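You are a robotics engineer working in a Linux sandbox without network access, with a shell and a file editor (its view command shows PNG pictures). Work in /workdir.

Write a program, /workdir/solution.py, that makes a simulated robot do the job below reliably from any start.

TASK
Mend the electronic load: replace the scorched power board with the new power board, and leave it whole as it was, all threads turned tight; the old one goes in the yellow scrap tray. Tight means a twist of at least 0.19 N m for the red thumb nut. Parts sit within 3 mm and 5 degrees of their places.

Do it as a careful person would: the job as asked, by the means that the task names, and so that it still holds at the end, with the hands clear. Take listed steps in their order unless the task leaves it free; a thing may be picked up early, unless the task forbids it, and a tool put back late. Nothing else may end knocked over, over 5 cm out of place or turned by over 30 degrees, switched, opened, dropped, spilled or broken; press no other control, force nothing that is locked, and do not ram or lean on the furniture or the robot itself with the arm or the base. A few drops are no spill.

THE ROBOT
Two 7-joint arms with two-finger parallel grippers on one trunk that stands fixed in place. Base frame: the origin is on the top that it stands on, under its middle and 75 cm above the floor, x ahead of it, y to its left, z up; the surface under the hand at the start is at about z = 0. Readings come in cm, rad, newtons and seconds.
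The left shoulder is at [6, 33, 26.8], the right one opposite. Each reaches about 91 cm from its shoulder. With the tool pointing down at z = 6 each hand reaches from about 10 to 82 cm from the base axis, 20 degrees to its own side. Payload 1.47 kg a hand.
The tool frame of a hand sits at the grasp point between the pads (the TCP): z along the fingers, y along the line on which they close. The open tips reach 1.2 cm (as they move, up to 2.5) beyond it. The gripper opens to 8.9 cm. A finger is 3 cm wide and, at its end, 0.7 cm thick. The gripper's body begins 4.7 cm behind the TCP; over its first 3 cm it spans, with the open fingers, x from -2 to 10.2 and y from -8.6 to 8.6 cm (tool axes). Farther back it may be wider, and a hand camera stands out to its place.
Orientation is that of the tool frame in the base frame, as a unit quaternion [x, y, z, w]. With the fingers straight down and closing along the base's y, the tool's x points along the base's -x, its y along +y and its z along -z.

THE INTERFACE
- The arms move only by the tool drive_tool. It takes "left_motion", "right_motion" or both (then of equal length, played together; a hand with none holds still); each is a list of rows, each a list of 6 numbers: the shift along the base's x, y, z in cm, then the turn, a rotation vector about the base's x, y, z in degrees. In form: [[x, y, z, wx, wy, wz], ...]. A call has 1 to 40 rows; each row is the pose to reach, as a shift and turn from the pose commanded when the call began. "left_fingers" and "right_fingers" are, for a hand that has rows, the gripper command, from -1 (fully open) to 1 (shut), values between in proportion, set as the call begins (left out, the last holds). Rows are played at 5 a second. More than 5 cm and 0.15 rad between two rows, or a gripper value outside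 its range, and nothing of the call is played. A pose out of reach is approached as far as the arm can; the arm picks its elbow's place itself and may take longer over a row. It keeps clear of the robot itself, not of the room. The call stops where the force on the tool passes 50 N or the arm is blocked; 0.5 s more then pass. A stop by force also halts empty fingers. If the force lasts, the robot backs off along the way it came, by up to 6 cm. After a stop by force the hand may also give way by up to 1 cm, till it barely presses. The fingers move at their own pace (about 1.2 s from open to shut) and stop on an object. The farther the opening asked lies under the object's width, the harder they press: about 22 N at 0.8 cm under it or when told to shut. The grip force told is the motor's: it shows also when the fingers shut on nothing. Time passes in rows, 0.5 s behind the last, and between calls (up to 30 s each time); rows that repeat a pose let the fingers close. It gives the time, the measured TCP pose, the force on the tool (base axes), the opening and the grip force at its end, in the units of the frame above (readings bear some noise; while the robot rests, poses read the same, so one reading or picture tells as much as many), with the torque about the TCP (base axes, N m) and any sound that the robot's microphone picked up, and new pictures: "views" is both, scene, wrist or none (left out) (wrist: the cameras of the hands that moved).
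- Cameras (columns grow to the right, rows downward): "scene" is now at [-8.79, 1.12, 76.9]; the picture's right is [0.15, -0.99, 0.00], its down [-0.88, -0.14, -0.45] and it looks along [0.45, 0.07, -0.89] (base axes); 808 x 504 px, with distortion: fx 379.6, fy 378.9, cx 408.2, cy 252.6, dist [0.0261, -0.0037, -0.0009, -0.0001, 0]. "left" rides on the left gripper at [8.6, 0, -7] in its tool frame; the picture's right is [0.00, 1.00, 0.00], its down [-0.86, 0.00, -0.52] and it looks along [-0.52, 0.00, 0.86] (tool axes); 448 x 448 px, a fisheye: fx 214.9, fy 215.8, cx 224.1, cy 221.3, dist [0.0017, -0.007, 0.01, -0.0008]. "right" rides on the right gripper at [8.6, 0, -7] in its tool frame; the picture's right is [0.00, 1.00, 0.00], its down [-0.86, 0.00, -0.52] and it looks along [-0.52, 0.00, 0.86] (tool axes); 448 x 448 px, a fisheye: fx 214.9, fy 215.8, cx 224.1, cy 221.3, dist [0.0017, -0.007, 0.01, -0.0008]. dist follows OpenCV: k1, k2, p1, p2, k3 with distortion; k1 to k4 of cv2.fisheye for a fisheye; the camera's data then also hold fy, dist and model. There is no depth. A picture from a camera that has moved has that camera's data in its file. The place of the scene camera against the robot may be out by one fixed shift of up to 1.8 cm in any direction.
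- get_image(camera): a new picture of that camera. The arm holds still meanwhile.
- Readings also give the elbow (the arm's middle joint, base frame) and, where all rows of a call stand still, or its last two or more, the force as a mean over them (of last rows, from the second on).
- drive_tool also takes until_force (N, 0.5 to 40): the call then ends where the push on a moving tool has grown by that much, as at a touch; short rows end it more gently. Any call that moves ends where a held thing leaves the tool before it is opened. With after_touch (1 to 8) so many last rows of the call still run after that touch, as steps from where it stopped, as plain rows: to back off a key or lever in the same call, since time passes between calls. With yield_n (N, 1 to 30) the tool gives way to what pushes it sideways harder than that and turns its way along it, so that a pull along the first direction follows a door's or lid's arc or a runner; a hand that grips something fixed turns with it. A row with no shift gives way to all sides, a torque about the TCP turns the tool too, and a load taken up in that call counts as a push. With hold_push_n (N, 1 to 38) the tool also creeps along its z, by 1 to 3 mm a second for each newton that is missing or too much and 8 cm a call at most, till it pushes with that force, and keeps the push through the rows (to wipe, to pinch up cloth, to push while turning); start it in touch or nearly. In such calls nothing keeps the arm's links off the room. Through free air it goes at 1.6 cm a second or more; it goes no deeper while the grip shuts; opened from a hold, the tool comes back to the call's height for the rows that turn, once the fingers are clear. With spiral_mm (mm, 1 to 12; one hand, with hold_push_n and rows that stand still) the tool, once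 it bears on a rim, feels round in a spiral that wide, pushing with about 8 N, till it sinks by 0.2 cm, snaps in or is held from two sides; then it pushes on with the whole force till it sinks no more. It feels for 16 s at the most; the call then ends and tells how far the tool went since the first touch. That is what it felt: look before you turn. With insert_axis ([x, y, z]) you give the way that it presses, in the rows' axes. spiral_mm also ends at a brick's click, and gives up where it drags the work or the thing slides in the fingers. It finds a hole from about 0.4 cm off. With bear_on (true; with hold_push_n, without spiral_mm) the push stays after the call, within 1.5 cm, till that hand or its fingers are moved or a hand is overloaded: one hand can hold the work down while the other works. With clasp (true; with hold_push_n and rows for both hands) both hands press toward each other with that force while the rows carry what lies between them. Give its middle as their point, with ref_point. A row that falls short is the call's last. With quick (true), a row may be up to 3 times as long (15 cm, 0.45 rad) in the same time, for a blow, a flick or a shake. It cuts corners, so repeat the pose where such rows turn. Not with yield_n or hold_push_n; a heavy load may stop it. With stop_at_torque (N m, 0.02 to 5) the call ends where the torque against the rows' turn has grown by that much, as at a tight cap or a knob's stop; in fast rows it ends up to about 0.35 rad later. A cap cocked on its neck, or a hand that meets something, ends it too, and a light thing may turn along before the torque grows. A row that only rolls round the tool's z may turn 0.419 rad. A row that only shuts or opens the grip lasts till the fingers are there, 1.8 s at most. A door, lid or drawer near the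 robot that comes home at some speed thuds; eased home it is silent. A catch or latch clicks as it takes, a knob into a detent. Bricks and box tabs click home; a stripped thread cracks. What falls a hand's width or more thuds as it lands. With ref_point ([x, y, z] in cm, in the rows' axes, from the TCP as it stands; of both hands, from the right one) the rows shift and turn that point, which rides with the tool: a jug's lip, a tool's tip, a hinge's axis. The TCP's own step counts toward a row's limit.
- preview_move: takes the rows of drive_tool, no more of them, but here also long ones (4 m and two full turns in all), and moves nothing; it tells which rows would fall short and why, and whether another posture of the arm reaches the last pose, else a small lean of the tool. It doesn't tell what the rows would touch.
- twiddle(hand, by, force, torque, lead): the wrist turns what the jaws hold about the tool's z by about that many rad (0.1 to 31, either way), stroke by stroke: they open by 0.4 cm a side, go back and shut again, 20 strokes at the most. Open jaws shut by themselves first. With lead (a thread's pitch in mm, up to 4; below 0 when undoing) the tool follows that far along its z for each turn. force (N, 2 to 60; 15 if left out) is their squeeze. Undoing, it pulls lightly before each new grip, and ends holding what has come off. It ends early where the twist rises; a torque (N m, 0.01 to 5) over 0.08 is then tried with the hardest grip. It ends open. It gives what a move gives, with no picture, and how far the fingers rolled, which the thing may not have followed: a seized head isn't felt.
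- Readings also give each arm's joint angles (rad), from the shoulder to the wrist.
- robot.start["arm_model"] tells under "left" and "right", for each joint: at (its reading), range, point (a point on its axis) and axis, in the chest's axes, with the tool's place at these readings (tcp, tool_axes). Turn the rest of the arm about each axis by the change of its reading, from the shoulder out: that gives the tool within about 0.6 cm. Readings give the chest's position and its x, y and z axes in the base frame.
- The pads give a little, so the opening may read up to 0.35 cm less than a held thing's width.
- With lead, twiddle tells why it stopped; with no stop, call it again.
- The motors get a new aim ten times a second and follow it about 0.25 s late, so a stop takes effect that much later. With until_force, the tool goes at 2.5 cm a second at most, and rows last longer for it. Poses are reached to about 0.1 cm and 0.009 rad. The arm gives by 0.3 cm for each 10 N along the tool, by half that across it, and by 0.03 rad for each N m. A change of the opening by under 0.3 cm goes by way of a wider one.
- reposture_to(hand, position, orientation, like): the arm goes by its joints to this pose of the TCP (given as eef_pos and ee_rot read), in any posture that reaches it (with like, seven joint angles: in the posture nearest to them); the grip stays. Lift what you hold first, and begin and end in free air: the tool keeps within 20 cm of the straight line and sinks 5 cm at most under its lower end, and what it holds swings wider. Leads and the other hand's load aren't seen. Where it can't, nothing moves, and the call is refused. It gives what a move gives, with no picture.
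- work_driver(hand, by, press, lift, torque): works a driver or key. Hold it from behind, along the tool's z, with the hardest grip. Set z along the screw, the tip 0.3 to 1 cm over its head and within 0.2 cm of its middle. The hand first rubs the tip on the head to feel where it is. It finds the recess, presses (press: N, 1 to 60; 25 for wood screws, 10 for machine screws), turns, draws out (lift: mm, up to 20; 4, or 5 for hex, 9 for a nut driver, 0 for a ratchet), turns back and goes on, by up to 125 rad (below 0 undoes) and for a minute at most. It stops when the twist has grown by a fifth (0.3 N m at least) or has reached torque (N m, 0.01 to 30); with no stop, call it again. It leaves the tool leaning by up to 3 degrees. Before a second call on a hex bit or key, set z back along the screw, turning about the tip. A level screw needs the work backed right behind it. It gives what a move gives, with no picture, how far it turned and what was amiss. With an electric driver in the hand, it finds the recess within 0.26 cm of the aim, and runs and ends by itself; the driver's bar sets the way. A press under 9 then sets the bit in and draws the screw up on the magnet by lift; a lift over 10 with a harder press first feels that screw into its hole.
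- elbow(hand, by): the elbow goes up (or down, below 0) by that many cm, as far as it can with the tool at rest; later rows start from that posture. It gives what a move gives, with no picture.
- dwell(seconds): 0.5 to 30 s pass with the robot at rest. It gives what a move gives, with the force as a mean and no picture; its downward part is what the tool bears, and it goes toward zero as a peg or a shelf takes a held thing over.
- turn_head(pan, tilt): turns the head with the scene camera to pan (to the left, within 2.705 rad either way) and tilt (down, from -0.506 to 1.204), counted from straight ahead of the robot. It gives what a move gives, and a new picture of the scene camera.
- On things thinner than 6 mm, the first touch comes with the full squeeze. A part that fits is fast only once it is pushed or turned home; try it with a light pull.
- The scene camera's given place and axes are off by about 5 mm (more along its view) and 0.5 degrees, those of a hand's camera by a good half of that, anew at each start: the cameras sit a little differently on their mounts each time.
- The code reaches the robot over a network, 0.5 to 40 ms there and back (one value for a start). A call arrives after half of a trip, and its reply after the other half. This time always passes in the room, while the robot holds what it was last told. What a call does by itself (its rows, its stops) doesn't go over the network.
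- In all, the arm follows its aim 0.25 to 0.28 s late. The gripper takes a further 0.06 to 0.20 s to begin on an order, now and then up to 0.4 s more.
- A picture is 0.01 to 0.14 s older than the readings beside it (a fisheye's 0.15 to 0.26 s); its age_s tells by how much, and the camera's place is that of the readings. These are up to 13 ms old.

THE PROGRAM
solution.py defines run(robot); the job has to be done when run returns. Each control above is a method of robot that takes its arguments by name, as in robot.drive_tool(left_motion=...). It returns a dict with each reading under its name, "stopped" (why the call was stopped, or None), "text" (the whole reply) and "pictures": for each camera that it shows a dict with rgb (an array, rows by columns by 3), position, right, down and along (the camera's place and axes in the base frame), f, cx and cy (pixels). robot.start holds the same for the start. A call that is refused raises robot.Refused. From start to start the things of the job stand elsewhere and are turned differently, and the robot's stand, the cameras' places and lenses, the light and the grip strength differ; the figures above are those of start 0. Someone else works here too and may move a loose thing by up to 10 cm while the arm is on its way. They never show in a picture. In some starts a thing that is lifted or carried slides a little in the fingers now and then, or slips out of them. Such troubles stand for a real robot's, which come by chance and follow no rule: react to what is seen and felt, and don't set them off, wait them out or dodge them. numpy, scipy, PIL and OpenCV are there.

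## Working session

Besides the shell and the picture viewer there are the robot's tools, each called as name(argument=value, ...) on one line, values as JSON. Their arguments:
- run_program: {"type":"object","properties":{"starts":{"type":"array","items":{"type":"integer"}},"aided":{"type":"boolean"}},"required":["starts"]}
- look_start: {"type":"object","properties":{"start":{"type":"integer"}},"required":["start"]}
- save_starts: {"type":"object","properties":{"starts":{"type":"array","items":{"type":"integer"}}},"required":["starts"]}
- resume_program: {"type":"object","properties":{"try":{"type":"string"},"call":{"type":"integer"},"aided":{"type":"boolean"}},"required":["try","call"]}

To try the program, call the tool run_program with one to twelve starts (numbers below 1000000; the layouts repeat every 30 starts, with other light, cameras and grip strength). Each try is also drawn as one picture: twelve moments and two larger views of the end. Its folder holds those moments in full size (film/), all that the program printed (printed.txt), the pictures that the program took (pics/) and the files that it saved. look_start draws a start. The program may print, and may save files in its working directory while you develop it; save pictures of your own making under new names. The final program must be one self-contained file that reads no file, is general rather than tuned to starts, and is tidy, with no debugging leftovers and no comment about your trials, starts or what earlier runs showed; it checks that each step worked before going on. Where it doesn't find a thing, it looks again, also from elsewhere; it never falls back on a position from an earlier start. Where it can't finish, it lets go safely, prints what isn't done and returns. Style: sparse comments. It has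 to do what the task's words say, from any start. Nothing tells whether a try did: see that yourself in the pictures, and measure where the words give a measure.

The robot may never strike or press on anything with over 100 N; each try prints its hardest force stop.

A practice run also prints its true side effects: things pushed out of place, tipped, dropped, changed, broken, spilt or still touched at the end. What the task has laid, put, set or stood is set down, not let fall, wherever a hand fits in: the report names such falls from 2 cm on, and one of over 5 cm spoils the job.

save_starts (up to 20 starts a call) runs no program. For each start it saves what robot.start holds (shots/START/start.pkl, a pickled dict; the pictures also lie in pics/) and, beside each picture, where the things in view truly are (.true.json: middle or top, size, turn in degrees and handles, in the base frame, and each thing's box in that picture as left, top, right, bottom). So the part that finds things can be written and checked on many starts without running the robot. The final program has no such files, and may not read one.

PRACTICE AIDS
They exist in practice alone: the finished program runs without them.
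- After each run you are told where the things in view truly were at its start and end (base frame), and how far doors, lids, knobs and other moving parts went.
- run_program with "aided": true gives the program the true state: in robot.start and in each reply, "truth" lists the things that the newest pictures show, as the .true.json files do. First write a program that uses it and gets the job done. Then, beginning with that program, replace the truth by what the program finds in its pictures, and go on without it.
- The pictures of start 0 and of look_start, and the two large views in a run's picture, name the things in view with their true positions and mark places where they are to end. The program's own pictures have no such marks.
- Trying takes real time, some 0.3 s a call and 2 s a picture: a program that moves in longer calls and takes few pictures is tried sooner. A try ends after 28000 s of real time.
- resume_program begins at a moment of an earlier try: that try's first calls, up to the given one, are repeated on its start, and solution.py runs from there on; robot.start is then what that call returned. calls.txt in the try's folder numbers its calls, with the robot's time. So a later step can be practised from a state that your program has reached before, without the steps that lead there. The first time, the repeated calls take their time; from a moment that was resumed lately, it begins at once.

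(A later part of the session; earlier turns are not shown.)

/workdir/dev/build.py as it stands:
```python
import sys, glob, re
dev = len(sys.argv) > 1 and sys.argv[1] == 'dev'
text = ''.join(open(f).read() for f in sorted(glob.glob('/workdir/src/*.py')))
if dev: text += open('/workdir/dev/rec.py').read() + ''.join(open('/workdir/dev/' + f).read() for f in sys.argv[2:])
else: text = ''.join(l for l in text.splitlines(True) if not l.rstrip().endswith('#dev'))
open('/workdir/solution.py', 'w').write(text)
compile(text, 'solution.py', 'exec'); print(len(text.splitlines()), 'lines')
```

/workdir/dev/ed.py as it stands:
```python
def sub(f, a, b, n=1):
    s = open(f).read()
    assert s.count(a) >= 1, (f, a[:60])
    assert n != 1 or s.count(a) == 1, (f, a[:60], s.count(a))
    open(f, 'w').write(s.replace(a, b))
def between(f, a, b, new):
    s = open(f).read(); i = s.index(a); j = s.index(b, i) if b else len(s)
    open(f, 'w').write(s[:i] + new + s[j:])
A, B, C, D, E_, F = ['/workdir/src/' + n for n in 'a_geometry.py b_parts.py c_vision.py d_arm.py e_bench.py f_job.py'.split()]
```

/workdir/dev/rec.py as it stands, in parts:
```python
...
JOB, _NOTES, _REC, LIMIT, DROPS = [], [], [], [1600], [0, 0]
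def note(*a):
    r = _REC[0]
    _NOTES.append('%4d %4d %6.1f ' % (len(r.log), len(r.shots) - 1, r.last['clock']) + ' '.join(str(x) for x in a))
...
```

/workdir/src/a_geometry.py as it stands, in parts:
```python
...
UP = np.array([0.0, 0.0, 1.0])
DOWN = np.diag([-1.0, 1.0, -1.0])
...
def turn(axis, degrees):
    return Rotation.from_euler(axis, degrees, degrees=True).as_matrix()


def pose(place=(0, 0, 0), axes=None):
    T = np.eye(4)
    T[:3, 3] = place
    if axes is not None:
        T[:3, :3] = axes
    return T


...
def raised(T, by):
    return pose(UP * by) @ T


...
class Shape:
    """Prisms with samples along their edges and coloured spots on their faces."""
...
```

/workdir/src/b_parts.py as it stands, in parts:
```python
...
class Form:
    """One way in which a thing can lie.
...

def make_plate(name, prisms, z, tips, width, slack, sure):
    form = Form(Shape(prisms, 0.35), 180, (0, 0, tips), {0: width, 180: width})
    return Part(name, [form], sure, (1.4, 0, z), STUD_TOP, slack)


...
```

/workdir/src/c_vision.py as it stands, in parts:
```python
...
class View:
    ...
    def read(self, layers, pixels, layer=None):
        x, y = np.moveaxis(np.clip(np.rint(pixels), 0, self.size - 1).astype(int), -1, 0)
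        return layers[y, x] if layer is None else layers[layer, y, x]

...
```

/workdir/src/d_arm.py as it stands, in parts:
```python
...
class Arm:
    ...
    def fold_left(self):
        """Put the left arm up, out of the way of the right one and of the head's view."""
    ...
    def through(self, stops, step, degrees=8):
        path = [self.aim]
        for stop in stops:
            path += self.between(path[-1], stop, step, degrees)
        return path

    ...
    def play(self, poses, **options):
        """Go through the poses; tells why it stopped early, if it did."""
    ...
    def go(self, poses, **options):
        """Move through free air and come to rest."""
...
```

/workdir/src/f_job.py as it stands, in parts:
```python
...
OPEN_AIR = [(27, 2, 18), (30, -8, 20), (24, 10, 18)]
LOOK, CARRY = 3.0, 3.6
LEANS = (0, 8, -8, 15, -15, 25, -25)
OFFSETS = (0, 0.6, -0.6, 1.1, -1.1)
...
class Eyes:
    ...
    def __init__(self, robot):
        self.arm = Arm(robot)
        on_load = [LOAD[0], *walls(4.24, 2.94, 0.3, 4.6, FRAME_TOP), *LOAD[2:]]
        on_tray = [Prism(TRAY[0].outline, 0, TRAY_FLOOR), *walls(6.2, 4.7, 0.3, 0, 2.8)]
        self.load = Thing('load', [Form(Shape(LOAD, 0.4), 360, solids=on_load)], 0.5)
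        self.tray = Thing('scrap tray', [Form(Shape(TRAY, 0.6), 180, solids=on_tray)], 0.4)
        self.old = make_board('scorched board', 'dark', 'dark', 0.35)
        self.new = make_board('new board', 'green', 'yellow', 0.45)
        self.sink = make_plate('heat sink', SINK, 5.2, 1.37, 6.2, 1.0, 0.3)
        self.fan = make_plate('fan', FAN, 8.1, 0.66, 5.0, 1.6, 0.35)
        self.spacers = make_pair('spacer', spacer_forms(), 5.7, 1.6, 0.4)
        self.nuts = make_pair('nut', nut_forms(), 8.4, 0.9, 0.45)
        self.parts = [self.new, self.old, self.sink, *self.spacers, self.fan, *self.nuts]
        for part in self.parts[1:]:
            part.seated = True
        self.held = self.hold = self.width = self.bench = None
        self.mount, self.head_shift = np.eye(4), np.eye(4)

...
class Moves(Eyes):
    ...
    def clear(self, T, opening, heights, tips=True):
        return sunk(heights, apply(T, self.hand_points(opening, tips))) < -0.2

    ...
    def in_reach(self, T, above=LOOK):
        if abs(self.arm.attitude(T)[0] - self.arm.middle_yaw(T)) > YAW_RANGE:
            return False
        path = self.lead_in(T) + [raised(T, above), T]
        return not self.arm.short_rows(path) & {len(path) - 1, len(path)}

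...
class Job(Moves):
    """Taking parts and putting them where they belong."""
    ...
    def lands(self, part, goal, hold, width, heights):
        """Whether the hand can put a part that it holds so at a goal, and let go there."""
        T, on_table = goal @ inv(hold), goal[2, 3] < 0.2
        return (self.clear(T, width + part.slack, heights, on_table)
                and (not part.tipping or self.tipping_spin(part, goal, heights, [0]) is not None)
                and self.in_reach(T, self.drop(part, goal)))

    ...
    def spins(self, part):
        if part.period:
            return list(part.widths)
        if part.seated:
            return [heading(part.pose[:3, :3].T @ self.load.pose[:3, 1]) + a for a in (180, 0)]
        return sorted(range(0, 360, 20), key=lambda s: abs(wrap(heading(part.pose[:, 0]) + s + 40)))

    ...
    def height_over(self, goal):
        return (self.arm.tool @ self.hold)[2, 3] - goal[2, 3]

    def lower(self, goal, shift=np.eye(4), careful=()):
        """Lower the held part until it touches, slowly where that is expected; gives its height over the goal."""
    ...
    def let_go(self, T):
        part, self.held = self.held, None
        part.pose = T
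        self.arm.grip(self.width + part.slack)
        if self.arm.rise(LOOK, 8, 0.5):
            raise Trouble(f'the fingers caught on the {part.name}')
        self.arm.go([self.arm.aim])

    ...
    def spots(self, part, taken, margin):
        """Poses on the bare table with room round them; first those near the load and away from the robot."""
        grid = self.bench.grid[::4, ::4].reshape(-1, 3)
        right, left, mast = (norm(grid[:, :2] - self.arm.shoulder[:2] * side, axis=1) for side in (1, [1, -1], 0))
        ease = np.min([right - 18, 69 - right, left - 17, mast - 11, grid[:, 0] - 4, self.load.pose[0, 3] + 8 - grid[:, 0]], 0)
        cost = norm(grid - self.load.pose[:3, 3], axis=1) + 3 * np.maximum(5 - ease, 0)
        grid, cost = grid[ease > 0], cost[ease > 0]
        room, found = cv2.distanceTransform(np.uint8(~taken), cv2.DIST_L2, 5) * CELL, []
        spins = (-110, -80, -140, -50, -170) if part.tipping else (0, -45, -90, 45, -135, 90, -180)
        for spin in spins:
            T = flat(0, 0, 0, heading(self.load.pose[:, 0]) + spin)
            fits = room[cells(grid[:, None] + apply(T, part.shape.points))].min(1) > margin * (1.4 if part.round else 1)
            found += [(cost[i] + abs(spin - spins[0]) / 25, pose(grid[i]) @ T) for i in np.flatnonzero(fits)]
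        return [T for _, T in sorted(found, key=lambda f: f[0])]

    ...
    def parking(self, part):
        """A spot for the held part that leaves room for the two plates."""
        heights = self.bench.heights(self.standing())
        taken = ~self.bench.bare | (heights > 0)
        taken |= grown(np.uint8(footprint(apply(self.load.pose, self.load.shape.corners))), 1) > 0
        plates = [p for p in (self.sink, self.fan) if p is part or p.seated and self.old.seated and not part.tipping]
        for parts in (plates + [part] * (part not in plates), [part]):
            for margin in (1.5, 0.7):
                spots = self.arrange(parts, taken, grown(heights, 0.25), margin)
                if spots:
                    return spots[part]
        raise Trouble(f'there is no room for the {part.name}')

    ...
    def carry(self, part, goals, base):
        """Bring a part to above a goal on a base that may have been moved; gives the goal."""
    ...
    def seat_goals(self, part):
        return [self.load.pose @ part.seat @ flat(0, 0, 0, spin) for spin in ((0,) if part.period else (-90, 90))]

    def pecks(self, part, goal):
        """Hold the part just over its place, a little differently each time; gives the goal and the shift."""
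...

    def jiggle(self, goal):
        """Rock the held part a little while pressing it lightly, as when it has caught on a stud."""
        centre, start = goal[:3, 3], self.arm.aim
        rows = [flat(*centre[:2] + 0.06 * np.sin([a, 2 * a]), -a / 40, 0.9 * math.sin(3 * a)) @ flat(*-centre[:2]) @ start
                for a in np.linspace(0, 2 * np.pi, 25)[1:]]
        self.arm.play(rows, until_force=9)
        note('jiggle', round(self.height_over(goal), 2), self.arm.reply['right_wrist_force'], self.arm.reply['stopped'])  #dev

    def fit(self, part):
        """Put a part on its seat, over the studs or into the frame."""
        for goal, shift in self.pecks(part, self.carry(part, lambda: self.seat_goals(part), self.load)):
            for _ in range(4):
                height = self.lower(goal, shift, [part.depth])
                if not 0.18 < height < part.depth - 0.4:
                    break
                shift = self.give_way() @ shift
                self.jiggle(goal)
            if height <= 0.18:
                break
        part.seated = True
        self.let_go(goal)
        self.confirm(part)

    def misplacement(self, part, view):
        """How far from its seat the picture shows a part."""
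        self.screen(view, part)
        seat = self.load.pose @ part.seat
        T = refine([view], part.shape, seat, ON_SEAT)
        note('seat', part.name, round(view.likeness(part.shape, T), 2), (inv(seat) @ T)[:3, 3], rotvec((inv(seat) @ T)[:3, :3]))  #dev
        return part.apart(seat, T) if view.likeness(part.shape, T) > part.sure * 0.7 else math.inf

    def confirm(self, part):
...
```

```bash
cd /workdir; python3 - <<'E'
exec(open('dev/ed.py').read())
between(F, "    def jiggle(self, goal):", "    def misplacement", '''    def fit(self, part):
        """Put a part on its seat, over the studs or into the frame; where it catches on a stud, feel round."""
        for goal, shift in self.pecks(part, self.carry(part, lambda: self.seat_goals(part), self.load)):
            if SEATED < self.lower(goal, shift, [part.depth]) < part.depth - 0.4:
                self.arm.play([self.arm.aim] * 3, hold_push_n=4, spiral_mm=2, insert_axis=[0, 0, -1])
                note('spiral', round(self.height_over(goal), 2), self.arm.reply['stopped'])  #dev
            if self.height_over(goal) <= SEATED:
                break
        part.seated = True
        self.let_go(goal)
        self.confirm(part)

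''')
sub(F, "LOOK, CARRY = 3.0, 3.6", "LOOK, CARRY, SEATED = 3.0, 3.6, 0.18")
E
cat > dev/exp.py <<'E'
def _run(robot):
    job = Job(robot); JOB.append(job); arm = job.arm
    arm.go(arm.through([raised(arm.aim, max(0, 37 - arm.aim[2, 3])), pose((34, -22, 37), DOWN)], 3)[1:])
    arm.fold_left()
    arm.go(arm.through([pose((27, 2, 18), DOWN)], 3)[1:])
    out = []
    for p in [(26.6, 31.6), (22, 30), (20, 26), (24, 36), (28, 39), (18, 31), (15, 21), (8, 17)]:
        out.append(str(p))
        for lean in (0, 15, -15, 30, -30):
            out.append('%4d ' % lean + ' '.join('#' if job.in_reach(pose((*p, 1.4), turn('z', yaw) @ turn('y', lean) @ DOWN) @ pose(-UP * 2)) else '.' for yaw in range(30, -271, -30)))
    open('reach.txt', 'w').write('\n'.join(out))
E
python3 dev/build.py dev dev/exp.py
```

```text
Traceback (most recent call last):
  File "/workdir/dev/build.py", line 4, in <module>
    if dev: text += open('/workdir/dev/rec.py').read() + ''.join(open('/workdir/dev/' + f).read() for f in sys.argv[2:])
                                                         ~~~~~~~^^^^^^^^^^^^^^^^^^^^^^^^^^^^^^^^^^^^^^^^^^^^^^^^^^^^^^^^
  File "/workdir/dev/build.py", line 4, in <genexpr>
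    if dev: text += open('/workdir/dev/rec.py').read() + ''.join(open('/workdir/dev/' + f).read() for f in sys.argv[2:])
                                                                 ~~~~^^^^^^^^^^^^^^^^^^^^^
FileNotFoundError: [Errno 2] No such file or directory: '/workdir/dev/dev/exp.py'
```

run_program(starts=[76], aided=true)

```text
start 76: the program ran to its end; ended at 43 s after 29 calls; force stops 0; side effects: none; picture: runs/020_start76/film.png
truly, at the start (base frame, cm): new power board middle [22.4, 12.9, 0.9], turned 106.0 degrees; heat sink middle [37.4, 24.0, 6.5], turned -90.0 degrees; cooling fan middle [37.4, 24.0, 9.0], turned -90.0 degrees; red thumb nut middle [37.4, 29.6, 9.4], turned -90.0 degrees; red thumb nut middle [37.4, 18.4, 9.4], turned -90.0 degrees; scorched power board middle [36.0, 24.0, 5.5], turned -90.0 degrees; scrap top [37.1, 5.8, 0.4], turned 100.0 degrees; orange cube relay middle [40.5, -3.9, 2.9], turned -90.0 degrees; yellow scrap tray middle [37.1, 5.8, 1.4], turned 100.0 degrees; red driver module middle [35.5, -3.9, 2.1], turned -90.0 degrees; blue cube relay middle [30.5, -3.9, 2.9], turned -90.0 degrees; round buzzer middle [45.5, -3.9, 1.9], turned -90.0 degrees; electronic load middle [36.0, 24.0, 4.6], turned -90.0 degrees; blue cube relay middle [25.5, -3.9, 2.9], turned -90.0 degrees; three-way terminal middle [40.5, -9.1, 2.1], turned -90.0 degrees; four-way terminal middle [35.5, -9.1, 2.1], turned -90.0 degrees
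truly, at the end (base frame, cm): new power board middle [22.4, 12.9, 0.9], turned 106.0 degrees; heat sink middle [37.4, 24.0, 6.5], turned -90.0 degrees; cooling fan middle [37.4, 24.0, 9.0], turned -90.0 degrees; white spacer middle [37.4, 18.4, 6.9], turned -90.0 degrees; red thumb nut middle [37.4, 29.6, 9.4], turned -90.0 degrees; red thumb nut middle [37.4, 18.4, 9.4], turned -90.0 degrees; scorched power board middle [36.0, 24.0, 5.5], turned -90.0 degrees; scrap top [37.1, 5.8, 0.4], turned 100.0 degrees; yellow scrap tray middle [37.1, 5.8, 1.4], turned 100.0 degrees; orange cube relay middle [40.5, -3.9, 2.9], turned -90.0 degrees; red driver module middle [35.5, -3.9, 2.1], turned -90.0 degrees; blue cube relay middle [30.5, -3.9, 2.9], turned -90.0 degrees; round buzzer middle [45.5, -3.9, 1.9], turned -90.0 degrees; foam pad middle [35.5, -6.5, 0.8], turned -90.0 degrees; blue cube relay middle [25.5, -3.9, 2.9], turned -90.0 degrees; three-way terminal middle [40.5, -9.1, 2.1], turned -90.0 degrees
start 0.0 [38.66, 6.16, 30.54] [0.3, 0.4, 0.5] [-0.03, -0.01, -0.01] 
(0, 1, 0) 2.0 [38.77, 6.19, 30.87] [0.22, -0.07, 0.04] [0.02, -0.01, 0.01] 
(0, 1, 1) 3.2 [38.76, 6.19, 30.87] [-0.06, 0.08, 0.07] [-0.02, 0.02, -0.05] 
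(0, 1, 2) 4.3 [38.87, 6.09, 30.89] [-0.46, 0.16, 0.3] [0.02, -0.05, -0.04] 
(0, 1, 3) 5.4 [38.86, 6.09, 30.89] [-0.16, -0.17, 0.16] [-0.04, 0.01, 0.02] 
(0, 1, 4) 6.5 [38.94, 6.19, 30.97] [0.24, -0.18, 0.1] [0.0, 0.03, -0.02] 
(0, -1, 0) 8.8 [38.61, 6.24, 30.96] [-0.23, 0.22, -0.07] [0.02, 0.01, -0.03] 
(0, -1, 1) 9.9 [38.61, 6.24, 30.96] [0.21, 0.11, -0.07] [0.0, -0.04, 0.0] 
(0, -1, 2) 11.0 [38.53, 6.2, 30.96] [-0.11, -0.17, -0.1] [0.0, -0.01, -0.02] 
(0, -1, 3) 12.1 [38.53, 6.2, 30.96] [-0.07, 0.1, 0.19] [0.02, -0.02, -0.01] 
(0, -1, 4) 13.2 [38.42, 6.2, 30.96] [0.01, -0.14, -0.12] [0.02, -0.01, 0.02] 
(1, 1, 0) 15.4 [38.63, 6.21, 30.94] [-0.22, 0.21, 0.36] [0.0, -0.02, -0.01] 
(1, 1, 1) 16.6 [38.59, 6.32, 30.94] [0.09, 0.2, 0.27] [0.0, 0.03, -0.02] 
(1, 1, 2) 17.7 [38.59, 6.31, 30.94] [0.19, -0.16, -0.05] [-0.02, -0.04, 0.0] 
(1, 1, 3) 18.8 [38.67, 6.37, 31.0] [0.12, -0.08, -0.06] [0.01, -0.02, 0.0] 
(1, 1, 4) 19.9 [38.67, 6.37, 30.99] [-0.02, 0.18, -0.17] [-0.02, 0.01, -0.01] 
(1, -1, 0) 22.1 [38.67, 6.18, 30.99] [-0.09, -0.01, 0.01] [0.01, -0.02, 0.01] 
(1, -1, 1) 23.3 [38.7, 6.09, 31.0] [0.28, -0.04, -0.29] [0.01, 0.02, -0.02] 
(1, -1, 2) 24.4 [38.7, 6.09, 31.0] [0.02, 0.36, -0.15] [0.03, -0.03, -0.01] 
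(1, -1, 3) 25.5 [38.6, 6.06, 30.97] [-0.2, -0.51, 0.44] [-0.01, -0.01, -0.02] 
(1, -1, 4) 26.6 [38.62, 5.95, 31.01] [0.16, -0.26, -0.07] [0.0, 0.02, 0.02] 
[('heat sink', [37.4, 24.0, 6.5], -90.0, 0), ('electroni', [36.0, 24.0, 4.6], -90.0, 0)]
down 30.1 [38.72, 6.23, 29.98] [-0.5, 0.3, -0.4] [-0.03, 0.02, 0.03] 
spiral 42.6 [38.69, 6.24, 21.97] [0.0, 0.0, 0.03] [0.03, -0.03, 0.0] 
clock: 42.6
left_eef_pos: [27.45, 37.26, 30.09]
left_ee_rot: [0.0, 1.0, 0.0, 0.0]
left_wrist_force: [-0.2, 0.0, -0.4]
left_mean force: [-0.03, -0.06, 0.01]
left_ft_torque: [-0.02, -0.06, 0.02]
left_opening: 8.88
left_grip_force: 0.0
left_joint angles: [-1.016, -1.094, 0.459, 2.515, 0.407, 1.665, 2.3 [('left_mean force', [-0.03, -0.06, 0.01]), ('right_mean force', [0.0, 0.0, 0.03]), ("right joints allow a turn about the tool's z of", [5.236, -0.698])]
[('heat sink', [37.4, 24.0, 6.5], -90.0, 0)]
```

```bash
cd /workdir; echo "yaw  30 0 -30 ... -270"; cat runs/020_start76/reach.txt; python3 - <<'E'
import cv2, numpy as np
cv2.imwrite('v/a.png', np.hstack([cv2.imread(f'runs/017_start76/pics/{n}_right.png') for n in (396,401,411)]))
E
```

```text
yaw  30 0 -30 ... -270
cat: runs/020_start76/reach.txt: No such file or directory
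```

View /workdir/v/a.png

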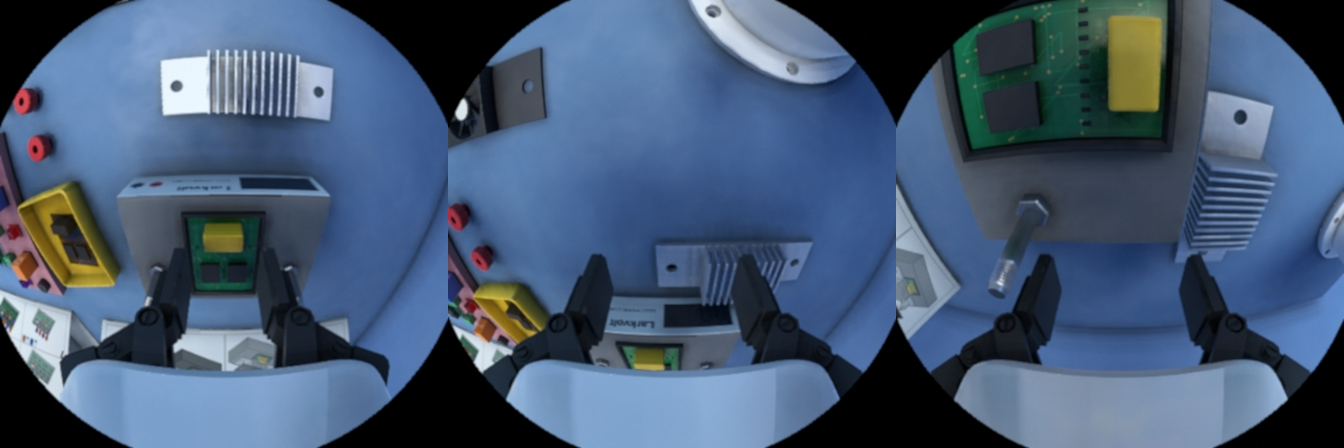

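```bash
cd /workdir; python3 dev/build.py dev exp.py && tail -3 solution.py
```

```text
1675 lines
        for lean in (0, 15, -15, 30, -30):
            out.append('%4d ' % lean + ' '.join('#' if job.in_reach(pose((*p, 1.4), turn('z', yaw) @ turn('y', lean) @ DOWN) @ pose(-UP * 2)) else '.' for yaw in range(30, -271, -30)))
    open('reach.txt', 'w').write('\n'.join(out))
```

run_program(starts=[76], aided=true)

```text
start 76: the program ran to its end; ended at 23 s after 405 calls; force stops 0; side effects: none; picture: runs/021_start76/film.png
truly, at the start (base frame, cm): new power board middle [22.4, 12.9, 0.9], turned 106.0 degrees; heat sink middle [37.4, 24.0, 6.5], turned -90.0 degrees; cooling fan middle [37.4, 24.0, 9.0], turned -90.0 degrees; red thumb nut middle [37.4, 29.6, 9.4], turned -90.0 degrees; red thumb nut middle [37.4, 18.4, 9.4], turned -90.0 degrees; scorched power board middle [36.0, 24.0, 5.5], turned -90.0 degrees; scrap top [37.1, 5.8, 0.4], turned 100.0 degrees; orange cube relay middle [40.5, -3.9, 2.9], turned -90.0 degrees; yellow scrap tray middle [37.1, 5.8, 1.4], turned 100.0 degrees; red driver module middle [35.5, -3.9, 2.1], turned -90.0 degrees; blue cube relay middle [30.5, -3.9, 2.9], turned -90.0 degrees; round buzzer middle [45.5, -3.9, 1.9], turned -90.0 degrees; electronic load middle [36.0, 24.0, 4.6], turned -90.0 degrees; blue cube relay middle [25.5, -3.9, 2.9], turned -90.0 degrees; three-way terminal middle [40.5, -9.1, 2.1], turned -90.0 degrees; four-way terminal middle [35.5, -9.1, 2.1], turned -90.0 degrees
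truly, at the end (base frame, cm): new power board middle [22.4, 12.9, 0.9], turned 106.0 degrees; heat sink middle [37.4, 24.0, 6.5], turned -90.0 degrees; cooling fan middle [37.4, 24.0, 9.0], turned -90.0 degrees; white spacer middle [37.4, 18.4, 6.9], turned -90.0 degrees; red thumb nut middle [37.4, 29.6, 9.4], turned -90.0 degrees; red thumb nut middle [37.4, 18.4, 9.4], turned -90.0 degrees; scorched power board middle [36.0, 24.0, 5.5], turned -90.0 degrees; scrap top [37.1, 5.8, 0.4], turned 100.0 degrees; blue cube relay middle [25.5, -3.9, 2.9], turned -90.0 degrees; blue cube relay middle [30.5, -3.9, 2.9], turned -90.0 degrees; red driver module middle [35.5, -3.9, 2.1], turned -90.0 degrees; two-way terminal middle [25.5, -9.1, 2.1], turned -90.0 degrees; yellow flat fuse middle [30.5, -9.1, 2.1], turned -90.0 degrees; yellow scrap tray middle [37.1, 5.8, 1.4], turned 100.0 degrees; orange cube relay middle [40.5, -3.9, 2.9], turned -90.0 degrees; foam pad middle [35.5, -6.5, 0.8], turned -90.0 degrees
```

```bash
cd /workdir; echo "yaw  30 0 -30 ... -270"; cat runs/021_start76/reach.txt
```

```text
yaw  30 0 -30 ... -270
(26.6, 31.6)
   0 # . . # . . # # # # .
  15 . . . # # . . . . . .
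 -15 . . . . . . . # # # .
  30 . . # # # . . . . . .
 -30 . . . . . . . . # # .
(22, 30)
   0 . . . . . . . . . . .
  15 . . . . . . . . . . .
 -15 . . . . . . # . # . .
  30 . . . . # . . . . . .
 -30 . . . . . . . # # # .
(20, 26)
   0 . . . . . . . . . . .
  15 . . . . . . . . . . .
 -15 . . . . . . . # # # .
  30 # # . . . # . . . . .
 -30 . . . . . . # # # # .
(24, 36)
   0 . . . . . . . . . . .
  15 . . . . . . . . . . .
 -15 . . . . . . . . # # .
  30 . . . # . . . . . . .
 -30 . . . . . . . . # # .
(28, 39)
   0 . . . . . . . . . . .
  15 . . . # . . . . . . .
 -15 . . . . . . . . . # .
  30 . . . # # . . . . . .
 -30 . . . . . . . . . # .
(18, 31)
   0 . . . . . . . . . . .
  15 . . . . . . . . . . .
 -15 . . . . . . . . . . .
  30 . . . . . . . . . . .
 -30 . . . . . . . . . . .
(15, 21)
   0 . . . . . . . . . . .
  15 . # # . . # . . . . .
 -15 . . . . . . . # # # .
  30 . # # # # # . . . . .
 -30 . . . . . . . # # # .
(8, 17)
   0 # # # . . # # # # # .
  15 # # # # # # # # # . .
 -15 # # # . . . # # # # .
  30 . # # # # # # # . . .
 -30 # # . . . . . # # # .
```

```bash
cd /workdir; python3 - <<'E'
exec(open('dev/ed.py').read())
sub(B, """def make_plate(name, prisms, z, tips, width, slack, sure):
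    form = Form(Shape(prisms, 0.35), 180, (0, 0, tips), {0: width, 180: width})""", """def make_plate(name, prisms, z, tips, width, across, slack, sure):
    form = Form(Shape(prisms, 0.35), 180, (0, 0, tips), {0: width, 180: width, -90: across, 90: across})""")
sub(F, "5.2, 1.37, 6.2, 1.0, 0.3)", "5.2, 1.37, 6.2, 4.6, 1.0, 0.3)")
sub(F, "8.1, 0.66, 5.0, 1.6, 0.35)", "8.1, 0.66, 5.0, 5.0, 1.6, 0.35)")
sub(F, "        self.spacers = make_pair", "        self.plates = [self.sink, self.fan]\n        self.spacers = make_pair")
sub(F, "for p in (self.sink, self.fan) if p is part", "for p in self.plates if p is part")
sub(F, """        return (self.clear(T, width + part.slack, heights, on_table)
""", """        return ((on_table or part not in self.plates or abs(hold[1, 1]) > 0.9)
                and self.clear(T, width + part.slack, heights, on_table)
""")
sub(F, """        if part.period:
            return list(part.widths)
""", """        if part.period:
            return [0, 180] if part.seated and part in self.plates else list(part.widths)
""")
sub(F, "LEANS = (0, 8, -8, 15, -15, 25, -25)", "LEANS = (0, 8, -8, 15, -15, 24, -24, 33, -33)")
sub(F, "+ 3 * np.maximum(5 - ease, 0)", "+ 3 * np.maximum(5 - ease, 0) + 1.2 * np.maximum(30 - left, 0)")
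E
echo "DROPS[:] = [0.2, 2]" > dev/drops.py; python3 dev/build.py dev drops.py; python3 dev/build.py dev; python3 dev/mock.py 015_start31; python3 dev/mock.py 016_start37; python3 dev/mock.py 016_start47; grep "lower\|TROUBLE" /tmp/notes.txt | head -3;  python3 dev/build.py dev drops.py
```

```text
1667 lines
1666 lines
The load is mended.
015_start31 clock 748 calls 494 cpu 6
The load is mended.
016_start37 clock 793 calls 498 cpu 6
The load is mended.
016_start47 clock 745 calls 494 cpu 5
  69    1  129.0 lower left nut False -0.35 [0. 0.]
 142    4  249.2 lower right nut False -0.35 [0. 0.]
 161    7  275.8 lower fan False -0.35 [0. 0.]
1667 lines
```

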